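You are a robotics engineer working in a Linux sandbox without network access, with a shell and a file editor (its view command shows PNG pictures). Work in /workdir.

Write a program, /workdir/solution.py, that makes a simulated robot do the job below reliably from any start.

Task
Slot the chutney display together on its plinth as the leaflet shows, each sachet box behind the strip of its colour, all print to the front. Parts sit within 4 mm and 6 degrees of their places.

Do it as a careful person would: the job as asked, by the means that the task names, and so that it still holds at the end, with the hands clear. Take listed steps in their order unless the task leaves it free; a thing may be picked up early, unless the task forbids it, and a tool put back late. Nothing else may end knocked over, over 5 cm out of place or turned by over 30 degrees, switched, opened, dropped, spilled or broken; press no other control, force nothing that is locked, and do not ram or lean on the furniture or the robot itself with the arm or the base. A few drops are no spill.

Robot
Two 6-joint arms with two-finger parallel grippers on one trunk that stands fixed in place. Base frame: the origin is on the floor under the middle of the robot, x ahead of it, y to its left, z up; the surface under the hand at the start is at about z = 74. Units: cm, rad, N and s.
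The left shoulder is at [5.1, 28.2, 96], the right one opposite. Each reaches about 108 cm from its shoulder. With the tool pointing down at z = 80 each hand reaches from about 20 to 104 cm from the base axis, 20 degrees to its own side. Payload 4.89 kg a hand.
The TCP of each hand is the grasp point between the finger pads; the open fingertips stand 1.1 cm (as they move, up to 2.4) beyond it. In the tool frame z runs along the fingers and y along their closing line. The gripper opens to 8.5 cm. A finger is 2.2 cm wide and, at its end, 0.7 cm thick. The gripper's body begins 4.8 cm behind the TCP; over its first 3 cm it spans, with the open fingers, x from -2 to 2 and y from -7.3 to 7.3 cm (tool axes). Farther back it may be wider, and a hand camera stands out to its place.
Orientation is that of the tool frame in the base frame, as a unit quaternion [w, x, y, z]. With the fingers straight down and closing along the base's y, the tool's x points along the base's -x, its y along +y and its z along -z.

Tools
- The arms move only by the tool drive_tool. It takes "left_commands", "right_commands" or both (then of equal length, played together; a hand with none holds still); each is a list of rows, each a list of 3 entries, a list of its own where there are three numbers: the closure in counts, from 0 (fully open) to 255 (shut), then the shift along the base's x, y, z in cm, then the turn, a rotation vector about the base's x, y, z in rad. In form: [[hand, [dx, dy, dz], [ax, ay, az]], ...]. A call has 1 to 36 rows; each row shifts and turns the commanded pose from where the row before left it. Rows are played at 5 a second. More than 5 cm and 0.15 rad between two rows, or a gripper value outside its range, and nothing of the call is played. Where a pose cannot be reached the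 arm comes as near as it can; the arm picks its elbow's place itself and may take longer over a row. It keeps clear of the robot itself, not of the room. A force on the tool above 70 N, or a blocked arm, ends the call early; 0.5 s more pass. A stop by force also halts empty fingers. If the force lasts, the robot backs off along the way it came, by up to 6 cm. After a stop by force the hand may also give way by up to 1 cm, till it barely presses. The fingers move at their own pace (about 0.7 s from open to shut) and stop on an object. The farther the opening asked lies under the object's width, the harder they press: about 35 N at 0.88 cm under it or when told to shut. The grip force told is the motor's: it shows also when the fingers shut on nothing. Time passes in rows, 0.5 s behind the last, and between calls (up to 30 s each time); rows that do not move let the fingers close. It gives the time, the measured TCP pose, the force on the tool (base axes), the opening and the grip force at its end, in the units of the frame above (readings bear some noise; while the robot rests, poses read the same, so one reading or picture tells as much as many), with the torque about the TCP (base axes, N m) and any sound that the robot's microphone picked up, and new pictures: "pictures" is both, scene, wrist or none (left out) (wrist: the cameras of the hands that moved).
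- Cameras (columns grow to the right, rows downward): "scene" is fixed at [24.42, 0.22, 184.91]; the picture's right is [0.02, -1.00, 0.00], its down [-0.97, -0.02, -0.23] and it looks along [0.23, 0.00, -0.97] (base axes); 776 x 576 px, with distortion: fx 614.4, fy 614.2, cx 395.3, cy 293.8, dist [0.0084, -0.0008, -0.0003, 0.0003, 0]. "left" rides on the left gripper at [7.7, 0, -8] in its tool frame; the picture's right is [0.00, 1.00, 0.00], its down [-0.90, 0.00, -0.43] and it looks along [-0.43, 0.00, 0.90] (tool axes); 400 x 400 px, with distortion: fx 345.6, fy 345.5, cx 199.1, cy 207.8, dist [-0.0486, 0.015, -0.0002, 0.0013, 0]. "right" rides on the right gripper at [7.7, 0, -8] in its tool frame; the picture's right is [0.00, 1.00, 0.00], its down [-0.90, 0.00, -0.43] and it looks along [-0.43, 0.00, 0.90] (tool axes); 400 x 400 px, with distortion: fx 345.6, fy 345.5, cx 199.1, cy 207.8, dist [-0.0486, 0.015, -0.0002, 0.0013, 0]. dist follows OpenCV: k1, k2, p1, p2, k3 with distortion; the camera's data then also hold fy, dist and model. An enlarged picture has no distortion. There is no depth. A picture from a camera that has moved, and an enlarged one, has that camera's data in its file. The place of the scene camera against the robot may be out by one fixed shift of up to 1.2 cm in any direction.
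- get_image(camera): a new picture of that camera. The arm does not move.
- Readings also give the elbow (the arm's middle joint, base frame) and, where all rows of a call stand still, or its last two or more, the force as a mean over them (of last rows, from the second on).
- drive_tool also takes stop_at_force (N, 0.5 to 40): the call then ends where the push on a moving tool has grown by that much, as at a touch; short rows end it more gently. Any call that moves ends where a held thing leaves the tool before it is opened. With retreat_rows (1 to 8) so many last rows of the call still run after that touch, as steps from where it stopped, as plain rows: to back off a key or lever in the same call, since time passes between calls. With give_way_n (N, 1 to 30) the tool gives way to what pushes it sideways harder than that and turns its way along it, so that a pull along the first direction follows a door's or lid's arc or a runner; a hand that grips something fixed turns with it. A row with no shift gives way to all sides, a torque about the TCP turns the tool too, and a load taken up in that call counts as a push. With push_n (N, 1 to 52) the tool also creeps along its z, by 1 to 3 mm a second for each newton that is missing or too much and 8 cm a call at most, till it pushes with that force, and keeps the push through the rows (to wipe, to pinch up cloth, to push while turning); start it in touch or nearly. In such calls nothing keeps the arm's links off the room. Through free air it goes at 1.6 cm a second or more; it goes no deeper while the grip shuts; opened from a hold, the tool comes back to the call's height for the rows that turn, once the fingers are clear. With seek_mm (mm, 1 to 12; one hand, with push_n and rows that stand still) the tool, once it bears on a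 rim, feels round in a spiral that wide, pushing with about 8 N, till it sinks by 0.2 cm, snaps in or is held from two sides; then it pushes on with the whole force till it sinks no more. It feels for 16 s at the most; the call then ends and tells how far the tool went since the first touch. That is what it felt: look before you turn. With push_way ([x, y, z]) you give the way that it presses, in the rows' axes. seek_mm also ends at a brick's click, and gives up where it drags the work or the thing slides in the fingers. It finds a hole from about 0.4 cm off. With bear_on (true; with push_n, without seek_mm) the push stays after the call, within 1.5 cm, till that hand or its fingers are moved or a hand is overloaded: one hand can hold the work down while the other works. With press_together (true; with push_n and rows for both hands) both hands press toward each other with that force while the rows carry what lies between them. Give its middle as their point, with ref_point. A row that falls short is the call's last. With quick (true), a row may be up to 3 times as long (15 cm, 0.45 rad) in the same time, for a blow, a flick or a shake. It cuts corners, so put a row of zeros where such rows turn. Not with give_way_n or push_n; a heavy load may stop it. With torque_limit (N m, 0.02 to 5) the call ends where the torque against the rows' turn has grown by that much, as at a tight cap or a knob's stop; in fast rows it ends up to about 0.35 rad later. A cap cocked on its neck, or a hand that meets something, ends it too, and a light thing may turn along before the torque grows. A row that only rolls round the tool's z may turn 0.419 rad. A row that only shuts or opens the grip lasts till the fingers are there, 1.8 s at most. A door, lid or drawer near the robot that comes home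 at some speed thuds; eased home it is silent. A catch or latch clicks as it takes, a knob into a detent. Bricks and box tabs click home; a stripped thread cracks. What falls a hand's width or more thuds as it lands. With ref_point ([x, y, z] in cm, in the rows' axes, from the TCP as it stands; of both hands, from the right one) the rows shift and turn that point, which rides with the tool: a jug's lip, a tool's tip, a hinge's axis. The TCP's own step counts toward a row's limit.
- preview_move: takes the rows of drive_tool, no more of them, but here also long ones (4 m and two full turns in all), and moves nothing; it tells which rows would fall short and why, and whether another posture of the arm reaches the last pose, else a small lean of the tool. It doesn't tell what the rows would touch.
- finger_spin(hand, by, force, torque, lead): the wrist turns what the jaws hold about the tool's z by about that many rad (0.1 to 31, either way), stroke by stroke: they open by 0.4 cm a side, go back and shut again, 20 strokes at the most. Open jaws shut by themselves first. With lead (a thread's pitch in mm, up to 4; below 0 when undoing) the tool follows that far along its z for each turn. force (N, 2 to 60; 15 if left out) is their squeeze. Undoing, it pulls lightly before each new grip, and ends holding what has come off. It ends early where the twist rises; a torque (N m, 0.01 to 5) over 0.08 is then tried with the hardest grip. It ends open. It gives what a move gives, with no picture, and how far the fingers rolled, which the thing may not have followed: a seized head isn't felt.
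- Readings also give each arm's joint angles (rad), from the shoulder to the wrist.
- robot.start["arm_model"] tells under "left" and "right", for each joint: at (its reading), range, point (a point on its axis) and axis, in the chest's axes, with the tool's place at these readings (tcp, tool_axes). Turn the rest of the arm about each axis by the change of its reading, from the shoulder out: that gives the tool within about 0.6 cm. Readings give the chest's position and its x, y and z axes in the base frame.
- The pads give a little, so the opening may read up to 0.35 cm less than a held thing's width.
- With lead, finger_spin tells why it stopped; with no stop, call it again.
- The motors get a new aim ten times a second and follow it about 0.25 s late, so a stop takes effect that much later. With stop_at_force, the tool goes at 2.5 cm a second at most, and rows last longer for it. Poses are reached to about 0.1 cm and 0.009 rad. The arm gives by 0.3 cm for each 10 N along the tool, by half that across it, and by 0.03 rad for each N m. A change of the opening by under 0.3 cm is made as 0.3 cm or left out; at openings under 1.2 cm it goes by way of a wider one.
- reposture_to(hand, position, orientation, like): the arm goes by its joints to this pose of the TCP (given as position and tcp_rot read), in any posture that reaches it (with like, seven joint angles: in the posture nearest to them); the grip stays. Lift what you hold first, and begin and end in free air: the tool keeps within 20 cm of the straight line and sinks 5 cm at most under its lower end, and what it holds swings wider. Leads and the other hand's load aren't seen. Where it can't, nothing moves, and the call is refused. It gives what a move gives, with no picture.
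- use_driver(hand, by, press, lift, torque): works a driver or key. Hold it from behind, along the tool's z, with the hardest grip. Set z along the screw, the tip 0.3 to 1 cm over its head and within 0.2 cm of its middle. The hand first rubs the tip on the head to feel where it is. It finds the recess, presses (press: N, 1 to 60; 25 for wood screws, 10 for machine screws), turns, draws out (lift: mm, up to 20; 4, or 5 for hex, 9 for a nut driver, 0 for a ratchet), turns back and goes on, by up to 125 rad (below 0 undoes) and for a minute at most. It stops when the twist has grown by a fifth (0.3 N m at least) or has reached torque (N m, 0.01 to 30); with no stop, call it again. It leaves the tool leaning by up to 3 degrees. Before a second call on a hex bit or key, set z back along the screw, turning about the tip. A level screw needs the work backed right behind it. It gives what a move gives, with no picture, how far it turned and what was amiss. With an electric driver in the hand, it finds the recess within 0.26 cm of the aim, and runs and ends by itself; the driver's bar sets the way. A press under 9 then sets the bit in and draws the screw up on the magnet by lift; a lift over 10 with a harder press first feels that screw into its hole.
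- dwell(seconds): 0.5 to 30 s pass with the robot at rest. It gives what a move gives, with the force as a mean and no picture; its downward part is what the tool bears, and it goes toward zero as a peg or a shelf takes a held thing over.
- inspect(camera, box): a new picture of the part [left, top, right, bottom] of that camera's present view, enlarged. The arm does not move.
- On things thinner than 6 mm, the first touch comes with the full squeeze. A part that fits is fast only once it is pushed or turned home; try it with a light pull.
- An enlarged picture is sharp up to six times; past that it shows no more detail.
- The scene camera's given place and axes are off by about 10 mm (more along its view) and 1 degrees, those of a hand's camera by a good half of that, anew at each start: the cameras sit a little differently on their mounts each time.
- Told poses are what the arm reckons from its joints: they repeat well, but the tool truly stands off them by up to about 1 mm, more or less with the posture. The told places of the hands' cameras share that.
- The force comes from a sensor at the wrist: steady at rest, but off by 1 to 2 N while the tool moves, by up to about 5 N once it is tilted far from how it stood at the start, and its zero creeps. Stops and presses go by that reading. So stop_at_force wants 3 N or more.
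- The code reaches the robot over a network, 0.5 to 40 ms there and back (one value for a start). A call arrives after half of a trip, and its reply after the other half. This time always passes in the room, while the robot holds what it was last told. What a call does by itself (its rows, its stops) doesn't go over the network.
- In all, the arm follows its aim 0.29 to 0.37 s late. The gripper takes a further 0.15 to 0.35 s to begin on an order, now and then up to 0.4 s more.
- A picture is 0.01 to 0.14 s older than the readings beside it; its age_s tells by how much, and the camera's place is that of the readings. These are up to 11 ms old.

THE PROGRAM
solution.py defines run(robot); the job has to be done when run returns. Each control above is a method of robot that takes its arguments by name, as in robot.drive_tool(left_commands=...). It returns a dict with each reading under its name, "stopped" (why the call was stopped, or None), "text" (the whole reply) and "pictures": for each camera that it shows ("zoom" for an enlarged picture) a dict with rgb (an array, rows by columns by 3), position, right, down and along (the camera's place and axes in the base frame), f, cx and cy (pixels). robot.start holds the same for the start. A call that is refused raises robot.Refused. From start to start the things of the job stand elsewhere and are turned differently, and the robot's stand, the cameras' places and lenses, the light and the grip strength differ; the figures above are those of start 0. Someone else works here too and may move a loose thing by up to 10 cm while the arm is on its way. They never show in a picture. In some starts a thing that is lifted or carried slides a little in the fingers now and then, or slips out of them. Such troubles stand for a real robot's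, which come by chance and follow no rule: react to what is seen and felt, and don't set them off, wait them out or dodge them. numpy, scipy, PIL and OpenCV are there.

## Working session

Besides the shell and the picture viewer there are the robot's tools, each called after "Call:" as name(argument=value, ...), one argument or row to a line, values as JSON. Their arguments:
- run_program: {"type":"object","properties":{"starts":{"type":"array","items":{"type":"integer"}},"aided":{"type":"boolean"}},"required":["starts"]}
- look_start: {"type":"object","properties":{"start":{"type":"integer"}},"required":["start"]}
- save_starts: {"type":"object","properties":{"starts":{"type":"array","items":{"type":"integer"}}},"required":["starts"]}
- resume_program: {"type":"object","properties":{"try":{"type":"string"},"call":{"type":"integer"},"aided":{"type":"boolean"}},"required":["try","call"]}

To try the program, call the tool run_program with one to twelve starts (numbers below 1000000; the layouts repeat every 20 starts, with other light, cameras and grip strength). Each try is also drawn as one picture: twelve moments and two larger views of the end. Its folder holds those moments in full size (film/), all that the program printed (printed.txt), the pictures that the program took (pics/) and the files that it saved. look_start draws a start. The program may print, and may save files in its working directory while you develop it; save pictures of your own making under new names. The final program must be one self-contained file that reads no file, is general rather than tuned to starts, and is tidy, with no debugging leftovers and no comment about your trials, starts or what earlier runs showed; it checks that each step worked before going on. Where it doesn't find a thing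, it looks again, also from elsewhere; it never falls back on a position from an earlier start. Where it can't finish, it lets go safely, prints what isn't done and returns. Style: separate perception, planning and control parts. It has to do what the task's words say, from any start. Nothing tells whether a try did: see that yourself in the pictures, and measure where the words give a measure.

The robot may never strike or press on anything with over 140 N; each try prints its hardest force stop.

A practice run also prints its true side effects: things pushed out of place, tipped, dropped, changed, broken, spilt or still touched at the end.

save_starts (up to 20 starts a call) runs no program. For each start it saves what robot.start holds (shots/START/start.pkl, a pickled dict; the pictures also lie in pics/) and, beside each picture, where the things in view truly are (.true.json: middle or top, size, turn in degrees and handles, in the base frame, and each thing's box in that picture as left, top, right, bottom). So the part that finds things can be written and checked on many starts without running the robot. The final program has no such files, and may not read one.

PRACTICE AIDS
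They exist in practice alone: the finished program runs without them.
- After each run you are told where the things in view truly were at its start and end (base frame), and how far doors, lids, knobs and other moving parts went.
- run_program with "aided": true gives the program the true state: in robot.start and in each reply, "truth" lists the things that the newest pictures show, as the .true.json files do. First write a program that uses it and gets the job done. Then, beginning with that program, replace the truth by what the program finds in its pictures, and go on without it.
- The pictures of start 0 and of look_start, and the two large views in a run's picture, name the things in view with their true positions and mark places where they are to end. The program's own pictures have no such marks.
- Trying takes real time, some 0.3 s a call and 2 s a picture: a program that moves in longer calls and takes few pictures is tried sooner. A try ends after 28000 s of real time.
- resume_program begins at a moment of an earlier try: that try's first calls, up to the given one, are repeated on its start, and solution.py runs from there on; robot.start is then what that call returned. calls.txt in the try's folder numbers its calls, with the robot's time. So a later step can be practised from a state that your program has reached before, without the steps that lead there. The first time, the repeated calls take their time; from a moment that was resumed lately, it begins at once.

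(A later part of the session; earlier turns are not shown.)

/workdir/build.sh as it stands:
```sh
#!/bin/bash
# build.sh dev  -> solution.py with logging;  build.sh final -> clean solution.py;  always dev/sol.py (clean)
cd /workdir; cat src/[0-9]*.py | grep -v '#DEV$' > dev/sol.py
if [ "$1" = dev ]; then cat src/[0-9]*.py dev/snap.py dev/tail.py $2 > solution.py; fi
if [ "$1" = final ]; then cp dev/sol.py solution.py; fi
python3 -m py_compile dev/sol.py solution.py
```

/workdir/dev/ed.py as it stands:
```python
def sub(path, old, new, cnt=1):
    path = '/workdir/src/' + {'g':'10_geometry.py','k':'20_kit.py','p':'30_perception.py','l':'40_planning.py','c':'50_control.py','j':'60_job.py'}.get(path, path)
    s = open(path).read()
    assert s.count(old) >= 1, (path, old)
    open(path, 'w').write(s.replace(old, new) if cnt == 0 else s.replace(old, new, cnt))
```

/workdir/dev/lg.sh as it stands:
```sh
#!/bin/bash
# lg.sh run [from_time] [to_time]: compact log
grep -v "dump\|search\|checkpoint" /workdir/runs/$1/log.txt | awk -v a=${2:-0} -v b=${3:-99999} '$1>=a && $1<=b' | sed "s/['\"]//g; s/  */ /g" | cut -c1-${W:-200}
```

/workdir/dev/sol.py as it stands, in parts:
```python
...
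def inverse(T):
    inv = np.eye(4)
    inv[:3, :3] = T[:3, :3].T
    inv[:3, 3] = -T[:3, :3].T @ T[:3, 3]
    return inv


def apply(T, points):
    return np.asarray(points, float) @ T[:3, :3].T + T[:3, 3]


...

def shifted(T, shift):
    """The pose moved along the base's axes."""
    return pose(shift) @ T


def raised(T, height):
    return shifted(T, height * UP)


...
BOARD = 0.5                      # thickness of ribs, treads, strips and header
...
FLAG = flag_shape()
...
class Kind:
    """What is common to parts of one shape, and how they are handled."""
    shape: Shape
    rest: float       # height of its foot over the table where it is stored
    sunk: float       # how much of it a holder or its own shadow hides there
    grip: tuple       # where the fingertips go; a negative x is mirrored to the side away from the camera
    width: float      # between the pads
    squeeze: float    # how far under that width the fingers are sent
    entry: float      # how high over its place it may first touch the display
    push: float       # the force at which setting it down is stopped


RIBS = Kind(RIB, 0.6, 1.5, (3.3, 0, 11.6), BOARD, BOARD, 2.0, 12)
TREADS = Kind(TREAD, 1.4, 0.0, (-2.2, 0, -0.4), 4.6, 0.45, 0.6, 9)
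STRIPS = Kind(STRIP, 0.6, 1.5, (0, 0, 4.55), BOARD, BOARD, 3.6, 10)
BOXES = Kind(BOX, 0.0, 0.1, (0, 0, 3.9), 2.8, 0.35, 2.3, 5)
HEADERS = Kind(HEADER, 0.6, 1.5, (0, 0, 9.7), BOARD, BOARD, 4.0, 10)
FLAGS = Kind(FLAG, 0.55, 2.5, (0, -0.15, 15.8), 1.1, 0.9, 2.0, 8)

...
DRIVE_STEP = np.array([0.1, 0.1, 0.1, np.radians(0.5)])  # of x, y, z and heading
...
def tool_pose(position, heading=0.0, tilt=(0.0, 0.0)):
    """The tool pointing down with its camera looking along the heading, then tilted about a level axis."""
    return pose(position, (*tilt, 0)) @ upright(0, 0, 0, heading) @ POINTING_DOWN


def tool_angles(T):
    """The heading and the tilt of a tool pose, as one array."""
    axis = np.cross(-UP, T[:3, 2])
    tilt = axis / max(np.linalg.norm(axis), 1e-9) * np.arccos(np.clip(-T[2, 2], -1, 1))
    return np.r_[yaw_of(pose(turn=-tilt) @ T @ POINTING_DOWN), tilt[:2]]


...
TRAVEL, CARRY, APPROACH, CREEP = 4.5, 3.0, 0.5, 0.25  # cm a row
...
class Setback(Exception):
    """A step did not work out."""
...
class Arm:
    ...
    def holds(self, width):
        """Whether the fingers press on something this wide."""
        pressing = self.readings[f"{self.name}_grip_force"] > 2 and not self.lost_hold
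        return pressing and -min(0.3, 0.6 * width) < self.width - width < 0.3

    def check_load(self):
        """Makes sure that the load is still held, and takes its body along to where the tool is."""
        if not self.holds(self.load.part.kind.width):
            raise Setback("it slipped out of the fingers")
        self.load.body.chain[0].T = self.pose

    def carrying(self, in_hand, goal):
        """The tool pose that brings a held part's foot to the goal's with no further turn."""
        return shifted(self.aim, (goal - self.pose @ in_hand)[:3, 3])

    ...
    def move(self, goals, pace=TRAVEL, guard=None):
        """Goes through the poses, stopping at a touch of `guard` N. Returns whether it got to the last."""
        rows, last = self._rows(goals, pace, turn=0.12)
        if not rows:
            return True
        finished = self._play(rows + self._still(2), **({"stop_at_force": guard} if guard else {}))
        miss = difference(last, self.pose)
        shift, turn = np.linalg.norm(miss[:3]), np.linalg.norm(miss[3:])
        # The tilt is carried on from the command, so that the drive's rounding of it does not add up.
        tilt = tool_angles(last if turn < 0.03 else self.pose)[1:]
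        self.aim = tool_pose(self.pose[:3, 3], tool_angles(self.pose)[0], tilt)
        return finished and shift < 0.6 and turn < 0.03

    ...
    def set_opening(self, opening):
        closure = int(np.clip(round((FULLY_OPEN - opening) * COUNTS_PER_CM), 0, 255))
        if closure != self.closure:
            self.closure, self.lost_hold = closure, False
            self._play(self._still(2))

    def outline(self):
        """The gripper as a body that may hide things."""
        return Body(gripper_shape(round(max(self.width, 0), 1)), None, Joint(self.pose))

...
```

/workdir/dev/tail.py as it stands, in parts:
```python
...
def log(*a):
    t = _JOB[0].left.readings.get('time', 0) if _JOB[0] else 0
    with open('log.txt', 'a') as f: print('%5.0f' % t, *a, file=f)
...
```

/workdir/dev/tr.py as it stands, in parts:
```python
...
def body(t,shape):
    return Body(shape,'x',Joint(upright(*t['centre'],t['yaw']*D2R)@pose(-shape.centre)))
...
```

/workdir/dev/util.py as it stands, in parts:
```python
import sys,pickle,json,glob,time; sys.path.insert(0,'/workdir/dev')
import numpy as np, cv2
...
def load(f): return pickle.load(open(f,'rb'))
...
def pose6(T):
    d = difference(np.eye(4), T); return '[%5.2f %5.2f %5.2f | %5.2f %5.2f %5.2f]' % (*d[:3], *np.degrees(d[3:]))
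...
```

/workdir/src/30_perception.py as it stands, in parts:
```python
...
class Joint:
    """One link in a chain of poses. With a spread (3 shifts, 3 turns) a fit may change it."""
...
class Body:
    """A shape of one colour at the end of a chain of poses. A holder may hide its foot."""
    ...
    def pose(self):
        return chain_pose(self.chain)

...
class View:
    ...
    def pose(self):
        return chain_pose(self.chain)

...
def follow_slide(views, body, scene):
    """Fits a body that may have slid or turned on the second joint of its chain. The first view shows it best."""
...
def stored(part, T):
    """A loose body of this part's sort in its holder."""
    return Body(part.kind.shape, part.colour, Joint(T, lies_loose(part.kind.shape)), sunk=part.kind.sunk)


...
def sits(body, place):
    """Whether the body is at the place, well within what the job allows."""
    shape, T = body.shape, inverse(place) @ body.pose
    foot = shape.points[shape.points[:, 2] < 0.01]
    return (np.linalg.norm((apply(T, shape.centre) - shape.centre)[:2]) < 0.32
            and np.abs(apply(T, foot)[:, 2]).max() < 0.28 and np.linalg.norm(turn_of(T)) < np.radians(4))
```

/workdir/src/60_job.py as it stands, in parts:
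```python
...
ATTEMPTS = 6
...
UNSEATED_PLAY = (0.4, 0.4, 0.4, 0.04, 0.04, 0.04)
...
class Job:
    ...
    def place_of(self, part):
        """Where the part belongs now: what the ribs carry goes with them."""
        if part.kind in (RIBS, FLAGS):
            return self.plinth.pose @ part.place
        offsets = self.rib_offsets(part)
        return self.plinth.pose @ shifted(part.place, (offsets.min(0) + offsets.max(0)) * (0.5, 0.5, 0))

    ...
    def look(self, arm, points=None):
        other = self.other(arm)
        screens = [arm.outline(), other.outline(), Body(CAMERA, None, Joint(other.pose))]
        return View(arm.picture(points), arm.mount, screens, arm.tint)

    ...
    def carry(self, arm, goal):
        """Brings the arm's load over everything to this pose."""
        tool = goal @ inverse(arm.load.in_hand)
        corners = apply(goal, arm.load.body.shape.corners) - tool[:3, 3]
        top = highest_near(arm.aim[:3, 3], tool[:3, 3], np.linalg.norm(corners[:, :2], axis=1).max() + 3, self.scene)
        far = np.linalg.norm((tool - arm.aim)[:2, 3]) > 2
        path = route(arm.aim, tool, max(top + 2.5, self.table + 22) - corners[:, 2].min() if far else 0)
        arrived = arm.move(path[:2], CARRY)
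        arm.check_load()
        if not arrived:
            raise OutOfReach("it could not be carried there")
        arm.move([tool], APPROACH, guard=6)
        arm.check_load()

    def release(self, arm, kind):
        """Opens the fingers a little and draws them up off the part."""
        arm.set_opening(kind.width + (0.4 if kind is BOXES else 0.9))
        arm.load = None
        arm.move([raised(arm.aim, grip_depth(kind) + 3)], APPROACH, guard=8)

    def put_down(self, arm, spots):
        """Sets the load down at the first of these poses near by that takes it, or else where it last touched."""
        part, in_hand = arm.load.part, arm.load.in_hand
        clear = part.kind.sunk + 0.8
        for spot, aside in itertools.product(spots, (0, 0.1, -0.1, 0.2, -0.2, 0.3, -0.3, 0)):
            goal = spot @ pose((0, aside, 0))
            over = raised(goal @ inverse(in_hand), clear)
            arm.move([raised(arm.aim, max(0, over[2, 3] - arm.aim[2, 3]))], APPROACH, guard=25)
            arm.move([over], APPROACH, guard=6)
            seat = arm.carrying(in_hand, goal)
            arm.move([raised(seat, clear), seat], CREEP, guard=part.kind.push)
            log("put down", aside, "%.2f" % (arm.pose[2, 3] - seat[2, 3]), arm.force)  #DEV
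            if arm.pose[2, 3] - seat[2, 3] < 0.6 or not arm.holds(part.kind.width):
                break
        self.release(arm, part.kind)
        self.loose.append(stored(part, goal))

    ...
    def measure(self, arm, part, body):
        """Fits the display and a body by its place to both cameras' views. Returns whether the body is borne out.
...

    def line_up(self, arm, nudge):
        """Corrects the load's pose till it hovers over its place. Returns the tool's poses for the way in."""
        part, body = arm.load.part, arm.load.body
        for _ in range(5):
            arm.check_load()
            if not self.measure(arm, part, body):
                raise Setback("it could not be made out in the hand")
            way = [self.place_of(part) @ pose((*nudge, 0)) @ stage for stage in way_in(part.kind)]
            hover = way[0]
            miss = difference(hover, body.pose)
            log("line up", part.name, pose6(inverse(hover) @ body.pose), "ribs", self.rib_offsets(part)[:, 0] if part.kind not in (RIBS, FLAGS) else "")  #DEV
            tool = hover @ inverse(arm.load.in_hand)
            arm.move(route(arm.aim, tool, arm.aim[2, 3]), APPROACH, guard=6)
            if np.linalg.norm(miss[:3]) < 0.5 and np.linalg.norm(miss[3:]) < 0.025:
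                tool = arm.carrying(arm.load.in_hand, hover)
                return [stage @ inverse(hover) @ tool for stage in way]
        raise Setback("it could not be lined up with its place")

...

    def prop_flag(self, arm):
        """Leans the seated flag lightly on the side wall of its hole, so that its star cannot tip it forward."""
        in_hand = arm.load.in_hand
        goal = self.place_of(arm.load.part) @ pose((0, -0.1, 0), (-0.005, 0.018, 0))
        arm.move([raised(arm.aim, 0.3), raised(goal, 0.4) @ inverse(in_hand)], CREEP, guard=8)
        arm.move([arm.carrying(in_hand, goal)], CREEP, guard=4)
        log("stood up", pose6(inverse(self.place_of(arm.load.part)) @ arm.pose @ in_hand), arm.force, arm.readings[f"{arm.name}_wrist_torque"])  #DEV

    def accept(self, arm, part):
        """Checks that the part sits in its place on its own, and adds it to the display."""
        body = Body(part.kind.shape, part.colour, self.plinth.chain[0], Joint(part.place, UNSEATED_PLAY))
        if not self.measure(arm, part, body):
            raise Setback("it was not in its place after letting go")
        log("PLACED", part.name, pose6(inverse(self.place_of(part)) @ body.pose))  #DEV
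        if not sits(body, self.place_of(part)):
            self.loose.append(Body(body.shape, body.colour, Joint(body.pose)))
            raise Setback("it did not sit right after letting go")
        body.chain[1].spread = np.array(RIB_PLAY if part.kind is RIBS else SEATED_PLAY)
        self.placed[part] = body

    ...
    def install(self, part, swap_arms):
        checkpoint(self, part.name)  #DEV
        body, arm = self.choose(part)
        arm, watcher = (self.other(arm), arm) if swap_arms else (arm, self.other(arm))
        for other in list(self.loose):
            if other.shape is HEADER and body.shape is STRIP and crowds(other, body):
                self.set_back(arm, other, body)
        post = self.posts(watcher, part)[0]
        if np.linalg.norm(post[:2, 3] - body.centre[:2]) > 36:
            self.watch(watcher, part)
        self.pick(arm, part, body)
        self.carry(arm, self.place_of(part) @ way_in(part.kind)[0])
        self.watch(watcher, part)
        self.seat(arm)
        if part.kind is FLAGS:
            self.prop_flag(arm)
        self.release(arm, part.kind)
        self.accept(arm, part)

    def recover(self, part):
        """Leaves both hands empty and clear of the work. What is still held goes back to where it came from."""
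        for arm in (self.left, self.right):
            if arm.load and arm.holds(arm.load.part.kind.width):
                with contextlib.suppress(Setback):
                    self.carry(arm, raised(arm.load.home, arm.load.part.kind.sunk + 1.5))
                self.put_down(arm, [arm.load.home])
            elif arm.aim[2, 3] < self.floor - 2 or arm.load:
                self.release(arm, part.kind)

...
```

```bash
cd /workdir && for r in 024_start6 024_start9; do echo == $r; W=105 dev/lg.sh $r | grep "stood\|PLACED f\|grasp y\|NOTE" | sed 's/opening.*//; s/grasp yellow.*tilt/tilt/' ; done
```

```text
== 024_start6
 131 tilt 2.6 
 163 stood up [-0.01 -0.07 0.09 | -0.09 0.99 -0.06] [0.6 0.5 2.4] [0.12, -0.12, -0.02]
 170 PLACED flag [-0.01 -0.01 0.02 | 0.29 1.37 -0.13]
 186 tilt 1.4 
 212 stood up [-0.00 -0.08 0.05 | 0.12 0.96 -0.22] [0.2 0.4 0.2] [-0.08, -0.1, 0.01]
 219 PLACED flag [-0.01 0.01 0.03 | 0.46 1.01 -0.05]
 235 tilt 1.2 
 262 stood up [ 0.05 -0.01 0.07 | 0.26 0.99 -0.13] [-0.1 0.6 1. ] [0.06, -0.13, -0.02]
 268 PLACED flag [ 0.04 0.03 0.02 | 0.48 1.05 0.03]
 285 tilt 1.4 
 310 stood up [-0.02 -0.07 0.03 | 0.03 0.91 0.13] [-0.4 0.1 3.1] [0.0, -0.05, -0.01]
 316 PLACED flag [-0.01 0.05 0.03 | 2.57 -1.14 -0.18]
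 332 tilt 3.0 
 375 stood up [ 0.06 -0.04 0.10 | 0.22 1.05 0.18] [0.3 2.5 0.8] [0.12, 0.01, -0.02]
 381 PLACED flag [-0.27 -0.15 0.03 | 0.50 3.14 0.15]
 398 tilt 2.7 
 430 tilt 2.5 
 455 NOTE not borne out
 457 NOTE not borne out
 459 NOTE not borne out
== 024_start9
 99 tilt 2.8 
 133 stood up [-0.04 -0.05 -0.00 | -0.16 1.04 0.02] [ 0.7 -0.1 1.6] [0.02, -0.1, 0.0]
 140 PLACED flag [-0.01 -0.01 -0.01 | 0.28 -1.31 0.01]
 156 tilt 1.2 
 183 stood up [-0.03 -0.07 0.01 | -0.13 1.01 -0.06] [ 0.7 -0.2 1. ] [0.03, 0.03, 0.01]
 190 PLACED flag [-0.01 -0.02 -0.02 | 0.06 -1.43 -0.03]
 206 tilt 1.3 
 236 stood up [-0.09 -0.09 0.10 | -0.27 1.73 -0.12] [1.4 0.1 0.1] [0.07, -0.19, 0.01]
 242 PLACED flag [-0.01 0.05 -0.03 | 0.48 1.66 -0.10]
 259 tilt 1.9 
 286 stood up [-0.16 -0.06 0.19 | 0.01 1.80 0.05] [ 2.6 -0.2 1. ] [0.02, -0.23, -0.01]
 292 PLACED flag [-0.05 0.04 -0.00 | 1.63 2.11 0.51]
 309 tilt 2.8 
 335 stood up [-0.12 -0.08 0.01 | -0.03 1.69 -0.02] [ 1.1 -0.2 1.6] [-0.07, -0.19, -0.01]
 341 PLACED flag [ 0.05 0.11 -0.02 | 0.69 2.12 -0.26]
 358 tilt 2.6 
 385 stood up [-0.05 -0.09 0.08 | -0.30 1.64 -0.06] [ 1. -0.4 -0.6] [0.05, -0.12, -0.01]
 391 PLACED flag [-0.05 0.02 -0.00 | 1.11 2.43 0.21]
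 408 tilt 2.9 
 434 stood up [-0.09 -0.09 0.02 | -0.19 1.55 -0.06] [0.7 0. 0.2] [0.01, -0.16, -0.01]
 440 PLACED flag [-0.04 0.01 -0.03 | 0.08 2.46 0.03]
 458 tilt 2.6 
 485 stood up [-0.14 -0.13 0.05 | -0.41 1.88 -0.30] [1. 0.2 0.3] [0.05, -0.06, -0.01]
 491 PLACED flag [-0.02 0.01 -0.02 | 0.09 2.34 -0.03]
```

```bash
cd /workdir && W=210 dev/lg.sh 024_start6 332 480 | grep -v "hypoth\|display\|print\|inspect" | sed 's/view .*//; s/the force on the tool changed by as mu[a-z]*//; s/(right hand)//' | cut -c1-190
```

```text
 332 support [1.00/94/1.00, 0.94/72/1.00]
 332 grasp yellow [ 34.81 -23.08 85.15] yaw -91.1 tilt 3.0 opening 3.3 room 7.58 [88.89 -1.22 -2.75]
 340 gripped 1.09 31.1 [-1.3, 0.6, 0.4]
 342 lifted True [ 0.5 -0.6 -0.5] 1.09
 348 support [0.91/87, 1.00/110, 0.99/311, 0.97/198] slip [ 0.07 0.01 -0.09 | -0.05 0.48 0.31] plinth [-0.01 0.03 -0.01 | -0.00 -0.00 0.14] 
 348 line up flag [ 0.24 -0.03 0.08 | 0.27 -0.43 -0.47] ribs 
 353 right stopped: stopped in row 5 :  [35.13, -23.27, 94.41] [-0.5, 0.0, 0.8] 1.09
 353 lowered flag 1.84 [-0.5, 0.0, 0.8] [-0.11, -0.09, 0.0]
 371 feel [ 0.23 0.13 -1.85]
 371 support [0.84/69, 0.96/97, 0.98/305, 0.98/174] slip [ 0.02 0.01 -0.16 | -0.17 0.86 0.30] plinth [-0.00 0.01 -0.02 | -0.00 -0.00 0.01] 
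 371 seated? [-0.02 0.03 0.07 | -0.00 -0.49 0.17]
 375 stood up [ 0.06 -0.04 0.10 | 0.22 1.05 0.18] [0.3 2.5 0.8] [0.12, 0.01, -0.02]
 381 support [0.90/89, 0.95/58, 0.99/307, 0.96/264] slip [-0.27 -0.15 0.03 | 0.50 3.14 0.15] plinth [-0.00 -0.04 0.02 | 0.00 0.00 0.02] 
 381 PLACED flag [-0.27 -0.15 0.03 | 0.50 3.14 0.15]
 381 SETBACK it did not sit right after letting go
 391 support [0.98/107/1.00]
 398 support [0.97/106/1.00, 1.00/74/1.00]
 398 grasp yellow [ 35.15 -23.74 85.14] yaw -91.0 tilt 2.7 opening 3.3 room 6.58 [88.95 2.4 -1.25]
 405 gripped 1.09 34.5 [-0.9, 1.0, -0.3]
 407 lifted True [-1. -0.7 -6.2] 1.12
 410 right stopped: stopped in row 8 :  [35.06, -24.01, 94.64] [-0.3, 0.1, -1.3] 1.09
 410 SETBACK it did not come free of its holder
 422 support [0.12/13/0.29]
 422 SETBACK it was no longer where it had been seen
 424 support [1.00/96/1.00]
 430 support [1.00/96/1.00, 1.00/77/1.00]
 430 grasp yellow [ 34.84 -25.28 85.16] yaw -90.8 tilt 2.5 opening 3.3 room 6.31 [89.18 -0.15 -2.48]
 437 gripped 1.09 30.3 [-1.1, 0.7, -0.1]
 439 lifted True [ 0.3 -0.2 -0.9] 1.09
 455 support [0.86/83, 0.99/107, 0.36/114, 0.23/48] slip [ 0.06 0.01 -0.10 | 0.00 -0.05 0.27] plinth [ 0.06 -0.11 -0.04 | 0.01 -0.00 0.55] 
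 455 NOTE not borne out
 457 support [0.89/79, 1.00/108, 0.38/115, 0.22/46] slip [ 0.03 0.01 -0.07 | 0.02 -0.02 0.30] plinth [-0.04 -0.11 -0.03 | 0.00 -0.00 0.53] 
 457 NOTE not borne out
 459 support [0.92/85, 0.89/90, 0.21/60, 0.22/46] slip [ 0.60 0.01 0.19 | -0.11 -1.02 0.32] plinth [-0.05 -0.08 -0.07 | -0.00 -0.00 0.34] 
 459 NOTE not borne out
 459 SETBACK the plinth was no longer where it had been
 466 put down 0 -0.00 [-0.2 0.2 0.6]
```

```bash
cd /workdir && python3 - <<'E'
import sys; sys.path.insert(0,'/workdir/dev')
from ed import sub
s=open('src/60_job.py').read()
a=s.index('    def prop_flag'); b=s.index('    def accept')
s=s[:a]+'''    def standing(self, part):
        """A body for the part as it stands on its own, about at its place."""
        return Body(part.kind.shape, part.colour, self.plinth.chain[0], Joint(part.place, UNSEATED_PLAY))

    def settle_flag(self, arm):
        """Leans the seated flag lightly on a side wall of its hole, and does so again if it then tips farther."""
        part = arm.load.part
        for _ in range(ATTEMPTS):
            goal = self.place_of(part) @ pose((0, -0.1, 0), (-0.005, 0.016, 0))
            arm.move([raised(arm.aim, 0.3), raised(goal, 0.4) @ inverse(arm.load.in_hand)], CREEP, guard=6)
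            arm.move([arm.carrying(arm.load.in_hand, goal)], CREEP, guard=4)
            log("stood up", pose6(inverse(self.place_of(arm.load.part)) @ arm.pose @ arm.load.in_hand), arm.force, arm.readings[f"{arm.name}_wrist_torque"])  #DEV
            arm.set_opening(FLAGS.width + FLAGS.slack)
            arm.wait(4)
            flag = self.standing(part)
            if self.measure(arm, part, flag) and log("free", pose6(inverse(self.place_of(part)) @ flag.pose)): pass  #DEV
            if self.measure(arm, part, flag) and lean_of(flag.pose) < np.radians(1.8):
                return
            arm.set_opening(FLAGS.width - FLAGS.squeeze)
            self.measure_load(arm)

'''+s[b:]
s=s.replace('self.prop_flag(arm)','self.settle_flag(arm)')
open('src/60_job.py','w').write(s)
sub('j','''        body = Body(part.kind.shape, part.colour, self.plinth.chain[0], Joint(part.place, UNSEATED_PLAY))
        if not self.measure''','''        body = self.standing(part)
        if not self.measure''')
sub('j','''    def line_up(self, arm, nudge):''','''    def measure_load(self, arm):
        arm.check_load()
        if not self.measure(arm, arm.load.part, arm.load.body):
            raise Setback("it could not be made out in the hand")

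    def line_up(self, arm, nudge):''')
sub('j','''            arm.check_load()
            if not self.measure(arm, part, body):
                raise Setback("it could not be made out in the hand")
''','''            self.measure_load(arm)
''')
sub('j','arm.set_opening(kind.width + (0.4 if kind is BOXES else 0.9))','arm.set_opening(kind.width + kind.slack)')
sub('k','''    entry: float ''','''    slack: float      # and how far over it to let go
    entry: float ''')
sub('k','BOARD, BOARD, 2.0, 12)','BOARD, BOARD, 0.9, 2.0, 12)')
sub('k','4.6, 0.45, 0.6, 9)','4.6, 0.45, 0.9, 0.6, 9)')
sub('k','BOARD, BOARD, 3.6, 10)','BOARD, BOARD, 0.9, 3.6, 10)')
sub('k','2.8, 0.35, 2.3, 5)','2.8, 0.35, 0.4, 2.3, 5)')
sub('k','BOARD, BOARD, 4.0, 10)','BOARD, BOARD, 0.9, 4.0, 10)')
sub('k','1.1, 0.9, 2.0, 8)','1.1, 0.9, 2.2, 2.0, 8)')
sub('g','''def shifted(T, shift):''','''def lean_of(T):
    return np.arccos(np.clip(T[2, 2], -1, 1))


def shifted(T, shift):''')
sub('p','''    """Whether the body is at the place, well within what the job allows."""
    shape, T = body.shape, inverse(place) @ body.pose
    foot = shape.points[shape.points[:, 2] < 0.01]
    return (np.linalg.norm((apply(T, shape.centre) - shape.centre)[:2]) < 0.32
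''','''    """Whether the body is at the place, well within what the job allows. The flag goes by its foot."""
    shape, T = body.shape, inverse(place) @ body.pose
    foot = shape.points[shape.points[:, 2] < 0.01]
    middle = foot.mean(0) if shape is FLAG else shape.centre
    return (np.linalg.norm((apply(T, middle) - middle)[:2]) < 0.3
''')
sub('c','''        tilt = tool_angles(last if turn < 0.03 else self.pose)[1:]
        self.aim = tool_pose(self.pose[:3, 3], tool_angles(self.pose)[0], tilt)
''','''        sent, reached = tool_angles(last), tool_angles(self.pose)
        log("   tilt", np.degrees(sent - reached), finished)  #DEV
        tilt = sent[1:] if np.linalg.norm((sent - reached)[1:]) < DRIVE_STEP[3] else reached[1:]
        self.aim = tool_pose(self.pose[:3, 3], reached[0], tilt)
''')
sub('c','''    def outline(self):''','''    def wait(self, seconds):
        self.readings.update(self.robot.dwell(seconds=seconds))

    def outline(self):''')
# put_down with a look at the load
sub('j','''        part, in_hand = arm.load.part, arm.load.in_hand
        clear = part.kind.sunk + 0.8
        for spot, aside in itertools.product(spots, (0, 0.1, -0.1, 0.2, -0.2, 0.3, -0.3, 0)):
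            goal = spot @ pose((0, aside, 0))
            over = raised(goal @ inverse(in_hand), clear)
            arm.move([raised(arm.aim, max(0, over[2, 3] - arm.aim[2, 3]))], APPROACH, guard=25)
            arm.move([over], APPROACH, guard=6)
            seat = arm.carrying(in_hand, goal)
            arm.move([raised(seat, clear), seat], CREEP, guard=part.kind.push)
            log("put down", aside, "%.2f" % (arm.pose[2, 3] - seat[2, 3]), arm.force)  #DEV
            if arm.pose[2, 3] - seat[2, 3] < 0.6 or not arm.holds(part.kind.width):
                break
        self.release(arm, part.kind)
''','''        load, kind = arm.load, arm.load.part.kind
        for spot, aside in itertools.product(spots, (0, 0.12, -0.12, 0.25, -0.25, 0)):
            goal = spot @ pose((0, aside, 0))
            over = raised(goal, kind.sunk + 3.5)
            arm.move([raised(arm.aim, max(0, (over - arm.pose @ load.in_hand)[2, 3]))], APPROACH, guard=25)
            arm.move([over @ inverse(load.in_hand)], APPROACH, guard=6)
            arm.check_load()
            follow_slide([self.look(arm)], load.body, self.scene)
            log("   slide", pose6(load.body.chain[1].T))  #DEV
            arm.move([raised(goal, kind.sunk + 1) @ inverse(load.in_hand)], APPROACH, guard=6)
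            seat = arm.carrying(load.in_hand, goal)
            arm.move([raised(seat, kind.sunk + 0.5), seat], CREEP, guard=kind.push)
            log("put down", aside, "%.2f" % (arm.pose[2, 3] - seat[2, 3]), arm.force)  #DEV
            if arm.pose[2, 3] - seat[2, 3] < 0.7:
                break
        self.release(arm, kind)
''')
sub('j','self.loose.append(stored(part, goal))','self.loose.append(stored(load.part, goal))')
sub('j','''            if arm.load and arm.holds(arm.load.part.kind.width):
                with contextlib.suppress(Setback):
                    self.carry(arm, raised(arm.load.home, arm.load.part.kind.sunk + 1.5))
                self.put_down(arm, [arm.load.home])
            elif arm.aim[2, 3] < self.floor - 2 or arm.load:
''','''            if arm.load:
                with contextlib.suppress(Setback):
                    arm.check_load()
                    self.carry(arm, raised(arm.load.home, arm.load.part.kind.sunk + 3.5))
                    self.put_down(arm, [arm.load.home])
            if arm.load or arm.aim[2, 3] < self.floor - 2:
''')
E
sed -i 's/dump\\|search/dump\\|   tilt\\|search/' dev/lg.sh; ./build.sh dev
```

```text
(no output)
```

Call:
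run_program(
  starts=[10,11,12,13,14,15],
  aided=true,
)

```text
start 10: the program ran to its end; ended at 551 s after 440 calls; force stops 0; side effects: none; picture: runs/025_start10/film.png
truly, at the start (base frame, cm): display plinth middle [59.7, 2.7, 75.2], turned -101.0 degrees; stepped rib middle [65.4, 32.1, 84.0], turned -91.0 degrees; stepped rib middle [70.3, 32.0, 84.0], turned -91.0 degrees; stepped rib middle [75.3, 32.0, 84.0], turned -91.0 degrees; display tread middle [40.3, -32.6, 75.6], turned -86.0 degrees; orange front strip middle [50.4, 32.3, 77.6], turned -91.0 degrees; mango sachet box middle [68.0, -27.2, 76.8], turned -89.0 degrees; display tread middle [48.6, -32.0, 75.6], turned -86.0 degrees; green front strip middle [55.4, 32.2, 77.6], turned -91.0 degrees; mint sachet box middle [41.4, 2.2, 76.8], turned -78.0 degrees; display tread middle [56.8, -31.4, 75.6], turned -86.0 degrees; purple front strip middle [45.4, 32.4, 77.6], turned -91.0 degrees; date sachet box middle [72.5, -27.0, 76.8], turned -90.0 degrees; red header board middle [60.4, 32.2, 81.1], turned -91.0 degrees; star flag middle [68.1, -40.5, 85.2], turned -103.0 degrees; flag foot middle [68.6, -40.6, 75.5], turned -103.0 degrees
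truly, at the end (base frame, cm): display plinth middle [59.7, 2.7, 75.2], turned -101.0 degrees; stepped rib middle [61.1, 10.1, 83.9], turned -11.0 degrees; stepped rib middle [59.7, 2.7, 83.9], turned -11.0 degrees; stepped rib middle [58.3, -4.6, 83.9], turned -11.0 degrees; display tread middle [53.5, 3.9, 80.6], turned 79.0 degrees; orange front strip middle [48.1, 32.4, 77.4], turned -91.0 degrees; mango sachet box middle [68.0, -27.2, 76.8], turned -89.0 degrees; display tread middle [59.4, 2.7, 85.1], turned 79.0 degrees; green front strip middle [55.4, 32.2, 77.6], turned -91.0 degrees; mint sachet box middle [41.4, 2.2, 76.8], turned -78.0 degrees; purple front strip middle [45.2, 32.4, 77.6], turned -91.0 degrees; date sachet box middle [72.5, -27.0, 76.8], turned -90.0 degrees; red header board middle [60.4, 32.2, 81.1], turned -91.0 degrees; star flag middle [68.1, -40.5, 85.2], turned -103.0 degrees; coriander sauce bottle middle [51.2, -54.2, 84.2], turned -55.0 degrees; coriander sauce bottle middle [51.2, -61.8, 84.2], turned -100.0 degrees
406 SETBACK orange strip it slipped out of the fingers
440 SETBACK orange strip it was no longer where it had been seen
466 SETBACK orange strip it was no longer where it had been seen
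492 SETBACK orange strip it was no longer where it had been seen
518 SETBACK orange strip it was no longer where it had been seen
544 SETBACK orange strip it was no longer where it had been seen
Stopped: the orange strip failed, as it was no longer where it had been seen.
Not in place: orange strip, green strip, purple strip, orange box, green box, purple box, header, flag

start 11: the program ran to its end; ended at 575 s after 375 calls; force stops 0; side effects: none; picture: runs/025_start11/film.png
truly, at the start (base frame, cm): display plinth middle [64.8, 8.3, 75.2], turned -89.0 degrees; stepped rib middle [77.5, 40.3, 84.0], turned -84.0 degrees; stepped rib middle [82.5, 40.8, 84.0], turned -84.0 degrees; stepped rib middle [87.5, 41.3, 84.0], turned -84.0 degrees; display tread middle [46.5, -21.9, 75.6], turned -81.0 degrees; orange front strip middle [62.6, 38.6, 77.6], turned -84.0 degrees; mango sachet box middle [70.3, -17.0, 76.8], turned -92.0 degrees; display tread middle [54.7, -20.6, 75.6], turned -81.0 degrees; green front strip middle [67.6, 39.2, 77.6], turned -84.0 degrees; mint sachet box middle [46.7, 11.5, 76.8], turned -54.0 degrees; display tread middle [62.9, -19.3, 75.6], turned -81.0 degrees; purple front strip middle [57.7, 38.1, 77.6], turned -84.0 degrees; date sachet box middle [76.5, -15.3, 76.8], turned -87.0 degrees; red header board middle [72.6, 39.7, 81.1], turned -84.0 degrees; star flag middle [74.8, -30.1, 85.2], turned -77.0 degrees; tread rest middle [54.7, -20.6, 74.7], turned -81.0 degrees
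truly, at the end (base frame, cm): display plinth middle [64.8, 8.3, 75.2], turned -89.0 degrees; stepped rib middle [64.7, 15.8, 83.9], turned 1.0 degrees; stepped rib middle [64.8, 8.3, 83.9], turned 1.0 degrees; stepped rib middle [64.9, 0.8, 83.9], turned 1.0 degrees; display tread middle [58.4, 8.3, 80.6], turned -89.0 degrees; orange front strip middle [55.8, 8.2, 79.8], turned -89.0 degrees; mango sachet box middle [70.3, -17.0, 76.8], turned -92.0 degrees; display tread middle [64.5, 8.3, 85.1], turned -89.0 degrees; green front strip middle [68.0, 39.2, 77.6], turned -84.0 degrees; mint sachet box middle [46.7, 11.5, 76.8], turned -54.0 degrees; display tread middle [70.5, 8.4, 89.6], turned 91.0 degrees; purple front strip middle [58.0, 38.1, 77.6], turned -84.0 degrees; date sachet box middle [76.5, -15.3, 76.8], turned -87.0 degrees; red header board middle [73.4, 39.8, 81.1], turned -84.0 degrees; star flag middle [74.8, -30.1, 85.2], turned -77.0 degrees; coriander sauce bottle middle [56.2, -44.2, 84.2], turned -55.0 degrees
454 SETBACK green strip it slipped out of the fingers
477 SETBACK green strip the fingers touched something on the way down
499 SETBACK green strip the fingers touched something on the way down
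520 SETBACK green strip the fingers touched something on the way down
541 SETBACK green strip the fingers touched something on the way down
563 SETBACK green strip the fingers touched something on the way down
Stopped: the green strip failed, as the fingers touched something on the way down.
Not in place: green strip, purple strip, orange box, green box, purple box, header, flag

start 12: the program ran to its end; ended at 1083 s after 675 calls; force stops 0; side effects: none; picture: runs/025_start12/film.png
truly, at the start (base frame, cm): display plinth middle [62.7, -1.4, 75.2], turned -95.0 degrees; stepped rib middle [77.0, 33.5, 84.0], turned -90.0 degrees; stepped rib middle [82.0, 33.4, 84.0], turned -90.0 degrees; stepped rib middle [87.0, 33.4, 84.0], turned -90.0 degrees; display tread middle [47.1, -32.3, 75.6], turned -92.0 degrees; orange front strip middle [62.0, 33.6, 77.6], turned -90.0 degrees; mango sachet box middle [72.0, -25.7, 76.8], turned -96.0 degrees; display tread middle [55.4, -32.5, 75.6], turned -92.0 degrees; green front strip middle [67.0, 33.5, 77.6], turned -90.0 degrees; mint sachet box middle [46.4, -3.8, 76.8], turned -92.0 degrees; display tread middle [63.7, -32.8, 75.6], turned -92.0 degrees; purple front strip middle [57.0, 33.6, 77.6], turned -90.0 degrees; date sachet box middle [77.5, -27.0, 76.8], turned -90.0 degrees; red header board middle [72.0, 33.5, 81.1], turned -90.0 degrees; star flag middle [72.6, -40.0, 85.2], turned -55.0 degrees; board stand middle [72.0, 33.5, 75.0], turned -90.0 degrees
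truly, at the end (base frame, cm): display plinth middle [62.6, -1.4, 75.2], turned -95.0 degrees; stepped rib middle [63.4, 6.1, 83.9], turned -5.0 degrees; stepped rib middle [62.7, -1.4, 83.9], turned -5.0 degrees; stepped rib middle [62.0, -8.9, 83.9], turned -5.0 degrees; display tread middle [56.5, -0.8, 80.6], turned 85.0 degrees; orange front strip middle [53.8, -0.6, 79.8], turned -95.0 degrees; mango sachet box middle [56.4, -0.9, 83.7], turned -95.0 degrees; display tread middle [62.5, -1.3, 85.1], turned -95.0 degrees; green front strip middle [59.7, -1.1, 84.3], turned -95.0 degrees; mint sachet box middle [62.5, -1.3, 88.2], turned -95.0 degrees; display tread middle [68.4, -1.9, 89.6], turned 85.0 degrees; purple front strip middle [65.7, -1.6, 88.8], turned -95.0 degrees; date sachet box middle [68.4, -1.9, 92.7], turned -95.0 degrees; red header board middle [71.6, -2.2, 95.9], turned -95.0 degrees; star flag middle [55.2, -12.9, 85.2], turned -95.0 degrees; coriander sauce bottle middle [56.2, -54.2, 84.2], turned -55.0 degrees
993 SETBACK flag it slipped out of the fingers
The display is built.

start 13: the program ran to its end; ended at 1635 s after 1018 calls; force stops 0; side effects: none; picture: runs/025_start13/film.png
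truly, at the start (base frame, cm): display plinth middle [56.3, -0.5, 75.2], turned -93.0 degrees; stepped rib middle [58.2, 29.3, 84.0], turned -106.0 degrees; stepped rib middle [63.0, 27.9, 84.0], turned -106.0 degrees; stepped rib middle [67.8, 26.5, 84.0], turned -106.0 degrees; display tread middle [37.7, -28.6, 75.6], turned -98.0 degrees; orange front strip middle [43.8, 33.4, 77.6], turned -106.0 degrees; mango sachet box middle [62.9, -24.7, 76.8], turned -89.0 degrees; display tread middle [46.0, -29.7, 75.6], turned -98.0 degrees; green front strip middle [48.6, 32.0, 77.6], turned -106.0 degrees; mint sachet box middle [38.0, -4.9, 76.8], turned 113.0 degrees; display tread middle [54.2, -30.8, 75.6], turned -98.0 degrees; purple front strip middle [38.9, 34.8, 77.6], turned -106.0 degrees; date sachet box middle [67.5, -27.0, 76.8], turned -90.0 degrees; red header board middle [53.4, 30.7, 81.1], turned -106.0 degrees; star flag middle [62.1, -40.6, 85.2], turned -77.0 degrees; leaflet middle [79.4, -23.0, 87.3], turned -90.0 degrees
truly, at the end (base frame, cm): display plinth middle [56.3, -0.5, 75.2], turned -93.0 degrees; stepped rib middle [56.5, 7.0, 83.9], turned -3.0 degrees; stepped rib middle [56.2, -0.5, 83.9], turned -3.0 degrees; stepped rib middle [55.9, -8.0, 83.9], turned -3.0 degrees; display tread middle [49.9, -0.2, 80.6], turned 88.0 degrees; orange front strip middle [47.3, -0.1, 79.8], turned -92.0 degrees; mango sachet box middle [49.9, -0.3, 83.7], turned -92.0 degrees; display tread middle [55.9, -0.5, 85.1], turned 88.0 degrees; green front strip middle [53.2, -0.4, 84.3], turned -92.0 degrees; mint sachet box middle [56.1, -0.4, 88.2], turned -93.0 degrees; display tread middle [61.9, -0.8, 89.6], turned -92.0 degrees; purple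 front strip middle [59.2, -0.7, 88.8], turned -92.0 degrees; date sachet box middle [68.0, -26.5, 76.8], turned -89.0 degrees; red header board middle [58.1, 29.3, 81.1], turned -106.0 degrees; star flag middle [62.1, -40.6, 85.2], turned -77.0 degrees; coriander sauce bottle middle [46.2, -54.2, 84.2], turned -55.0 degrees
739 SETBACK green box it would not go into its place
794 SETBACK green box it slipped out of the fingers
1000 SETBACK purple box it would not go into its place
1119 SETBACK purple box it would not go into its place
1239 SETBACK purple box it would not go into its place
1360 SETBACK purple box it would not go into its place
1480 SETBACK purple box it would not go into its place
1599 SETBACK purple box it would not go into its place
Stopped: the purple box failed, as it would not go into its place.
Not in place: purple box, header, flag

start 14: the program ran to its end; ended at 725 s after 518 calls; force stops 0; side effects: none; picture: runs/025_start14/film.png
truly, at the start (base frame, cm): display plinth middle [65.5, 9.1, 75.2], turned -91.0 degrees; stepped rib middle [69.3, 37.5, 84.0], turned -88.0 degrees; stepped rib middle [74.3, 37.6, 84.0], turned -88.0 degrees; stepped rib middle [79.3, 37.8, 84.0], turned -88.0 degrees; display tread middle [45.9, -16.7, 75.6], turned -98.0 degrees; orange front strip middle [54.3, 37.0, 77.6], turned -88.0 degrees; mango sachet box middle [71.8, -14.0, 76.8], turned -88.0 degrees; display tread middle [54.1, -17.8, 75.6], turned -98.0 degrees; green front strip middle [59.3, 37.2, 77.6], turned -88.0 degrees; mint sachet box middle [47.3, 13.1, 76.8], turned -93.0 degrees; display tread middle [62.3, -18.9, 75.6], turned -98.0 degrees; purple front strip middle [49.3, 36.9, 77.6], turned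 -88.0 degrees; date sachet box middle [76.7, -17.7, 76.8], turned -90.0 degrees; red header board middle [64.3, 37.3, 81.1], turned -88.0 degrees; star flag middle [72.3, -30.4, 85.2], turned -68.0 degrees; board stand middle [64.3, 37.3, 75.0], turned -88.0 degrees
truly, at the end (base frame, cm): display plinth middle [65.5, 9.1, 75.2], turned -91.0 degrees; stepped rib middle [65.6, 16.6, 83.9], turned -1.0 degrees; stepped rib middle [65.4, 9.1, 83.9], turned -1.0 degrees; stepped rib middle [65.3, 1.6, 83.9], turned -1.0 degrees; display tread middle [59.1, 9.2, 80.6], turned 89.0 degrees; orange front strip middle [56.5, 9.3, 79.8], turned -91.0 degrees; mango sachet box middle [59.1, 9.2, 83.7], turned -91.0 degrees; display tread middle [65.1, 9.1, 85.1], turned -91.0 degrees; green front strip middle [62.4, 9.1, 84.3], turned -91.0 degrees; mint sachet box middle [65.2, 9.2, 88.2], turned -90.0 degrees; display tread middle [71.1, 9.0, 89.6], turned 89.0 degrees; purple front strip middle [68.4, 9.0, 88.8], turned -91.0 degrees; date sachet box middle [71.2, 9.1, 92.7], turned -91.0 degrees; red header board middle [69.3, 37.5, 81.1], turned -88.0 degrees; star flag middle [72.3, -30.4, 85.2], turned -68.0 degrees; leaflet middle [90.0, -13.2, 87.3], turned -89.0 degrees
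721 SETBACK header the right arm could not reach
724 SETBACK header the right arm could not reach
724 SETBACK header the right arm could not reach
724 SETBACK header the right arm could not reach
724 SETBACK header the right arm could not reach
724 SETBACK header the right arm could not reach
Stopped: the header failed, as the right arm could not reach.
Not in place: header, flag

start 15: the program ran to its end; ended at 1039 s after 654 calls; force stops 0; side effects: none; picture: runs/025_start15/film.png
truly, at the start (base frame, cm): display plinth middle [57.5, -4.1, 75.2], turned -94.0 degrees; stepped rib middle [60.1, 27.2, 84.0], turned -101.0 degrees; stepped rib middle [65.0, 26.3, 84.0], turned -101.0 degrees; stepped rib middle [69.9, 25.4, 84.0], turned -101.0 degrees; display tread middle [42.6, -34.2, 75.6], turned -101.0 degrees; orange front strip middle [45.3, 30.0, 77.6], turned -101.0 degrees; mango sachet box middle [67.6, -29.4, 76.8], turned -88.0 degrees; display tread middle [50.7, -35.8, 75.6], turned -101.0 degrees; green front strip middle [50.3, 29.1, 77.6], turned -101.0 degrees; mint sachet box middle [41.3, 0.5, 76.8], turned -103.0 degrees; display tread middle [58.9, -37.3, 75.6], turned -101.0 degrees; purple front strip middle [40.4, 30.9, 77.6], turned -101.0 degrees; date sachet box middle [72.5, -32.0, 76.8], turned -90.0 degrees; red header board middle [55.2, 28.2, 81.1], turned -101.0 degrees; star flag middle [68.5, -45.3, 85.2], turned -76.0 degrees; coriander sauce bottle middle [58.8, -59.2, 84.2], turned -140.0 degrees
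truly, at the end (base frame, cm): display plinth middle [57.4, -4.1, 75.2], turned -94.0 degrees; stepped rib middle [58.0, 3.3, 83.9], turned -4.0 degrees; stepped rib middle [57.4, -4.1, 83.9], turned -4.0 degrees; stepped rib middle [56.9, -11.6, 83.9], turned -4.0 degrees; display tread middle [51.2, -3.7, 80.6], turned -94.0 degrees; orange front strip middle [48.5, -3.5, 79.8], turned -94.0 degrees; mango sachet box middle [51.2, -3.7, 83.7], turned -94.0 degrees; display tread middle [57.2, -4.2, 85.1], turned 86.0 degrees; green front strip middle [54.5, -4.0, 84.3], turned -94.0 degrees; mint sachet box middle [57.2, -4.2, 88.2], turned -94.0 degrees; display tread middle [63.1, -4.6, 89.6], turned 86.0 degrees; purple front strip middle [60.4, -4.4, 88.8], turned -94.0 degrees; date sachet box middle [63.1, -4.5, 92.7], turned -94.0 degrees; red header board middle [66.4, -4.8, 95.9], turned -94.0 degrees; star flag middle [50.3, -15.6, 85.2], turned -94.0 degrees; coriander sauce bottle middle [51.2, -59.2, 84.2], turned -55.0 degrees
531 SETBACK green strip no grasp of it has room and is in reach
967 SETBACK flag it slipped out of the fingers
The display is built.
```

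```bash
cd /workdir && f(){ W=210 dev/lg.sh $1 $2 $3 | grep -v "hypoth\|display\|print\|support" | sed 's/view .*//; s/the force on the tool changed by as mu[a-z]*//; s/(right hand)//; s/(left hand)//; s/stopped in row//; s/; the comma[a-z]*//' | cut -c1-150; echo; }; f 025_start10 390 407; f 025_start11 435 478; f 025_start12 925 995; f 025_start13 778 795
```

```text
 395 grasp orange [50.37 32.25 77.53] yaw -90.7 tilt 0.0 opening 2.7 room 2.10 [-90.71 0. 0.04]
 401 gripped 0.48 29.4 [0.5, -0.2, 0.2]
 403 lifted True [-0.6 0.1 -0.6] 0.48
 406 left stopped:  10 : the held thing left the tool [50.46, 25.93, 102.95] [0.4, -0.1, 0.1] 0.0
 406 SETBACK orange strip it slipped out of the fingers
 406 at [(left, array([ 50.46, 25.93, 102.95]), 0.0), (right, array([ 33.38, -8.86, 103.26]), 8.51)]

 435 inspect red [72.48 39.73 80.92] yaw -83.8 tilt 0.1 True 2 2
 441 grasp red [72.55 39.64 80.93] yaw -83.8 tilt 0.2 opening 2.7 room 4.58 [-83.77 -0.06 0.15]
 448 gripped 0.48 24.3 [-0.1, 0.3, 0.3]
 450 lifted True [-0.6 -0.7 -1.3] 0.48
 451 left stopped:  5 : the held thing left the tool [72.66, 39.62, 91.59] [0.0, 0.5, -0.7] 0.0
 454 SETBACK green strip it slipped out of the fingers
 454 at [(left, array([77.42, 40.25, 91.51]), 0.0), (right, array([ 41.36, -8.35, 103.4 ]), 8.52)]
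 467 inspect green [67.51 39.19 77.48] yaw -83.8 tilt 0.5 True 1 1
 474 grasp green [67.55 39.18 77.48] yaw -83.7 tilt 0.0 opening 2.7 room 3.87 [-83.74 -0.02 0. ]
 477 left stopped:  9 :  [67.61, 39.24, 82.31] [0.3, 0.3, -0.1] 2.68
 477 SETBACK green strip the fingers touched something on the way down
 477 at [(left, array([67.61, 39.24, 82.31]), 2.68), (right, array([ 47.54, -8.09, 107.7 ]), 8.52)]

 927 free [ 0.04 0.03 0.17 | 2.69 2.52 0.12]
 932 right stopped:  4 :  [55.5, -12.94, 92.55] [-0.5, 0.3, -0.3] 1.08
 934 stood up [ 0.13 -0.03 0.13 | -0.03 1.51 -0.16] [ 0.9 -0.2 0.7] [-0.01, -0.15, 0.02]
 940 free [ 0.19 -0.03 0.10 | 0.44 1.90 -0.04]
 940 NOTE not borne out
 944 NOTE not borne out
 944 NOTE not borne out
 949 right stopped:  4 :  [55.52, -12.75, 92.58] [0.1, 0.1, -0.5] 1.08
 951 stood up [ 0.17 -0.10 0.13 | 0.06 1.12 -0.20] [ 1.7 -0.6 1. ] [-0.12, -0.27, 0.02]
 957 free [ 0.20 -0.03 0.11 | 0.51 1.91 -0.00]
 962 right stopped:  4 :  [55.4, -12.5, 92.54] [0.9, 0.9, -0.2] 1.12
 964 stood up [ 0.26 -0.07 0.27 | 0.31 1.18 -0.03] [ 2.1 -0.9 1.5] [-0.24, -0.35, 0.03]
 970 free [ 0.06 0.04 0.16 | 2.71 2.32 0.18]
 976 right stopped:  4 :  [55.43, -12.28, 92.72] [1.3, -0.1, 0.4] 1.12
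 977 stood up [ 0.21 -0.02 0.11 | 0.69 0.74 0.04] [ 2.3 -1.3 1.7] [-0.22, -0.44, 0.05]
 984 NOTE not borne out
 986 free [-0.63 -0.49 -0.26 | 0.25 5.69 4.91]
 986 NOTE not borne out
 986 NOTE not borne out
 993 SETBACK flag it slipped out of the fingers
 993 at [(left, array([ 48.13, 18.9 , 106.24]), 8.48), (right, array([ 55.26, -11.95, 92.35]), 0.28)]

 779 inspect green [37.98 -4.68 76.61] yaw 112.5 tilt 0.1 True 1 1
 786 grasp green [37.96 -4.79 76.63] yaw 112.5 tilt 0.1 opening 3.9 room 3.12 [-67.5 0.01 -0.09]
 792 gripped 2.72 6.2 [0.4, -0.1, -1.0]
 794 right stopped:  8 : the held thing left the tool [37.99, -4.77, 83.14] [-0.1, 0.5, -1.1] 2.5
 794 lifted False [-0.4 0.3 -0.1] 2.5
 794 SETBACK green box it slipped out of the fingers
 794 at [(left, array([ 41.98, 46.08, 113.89]), 8.51), (right, array([37.99, -4.77, 83.14]), 2.5)]
```

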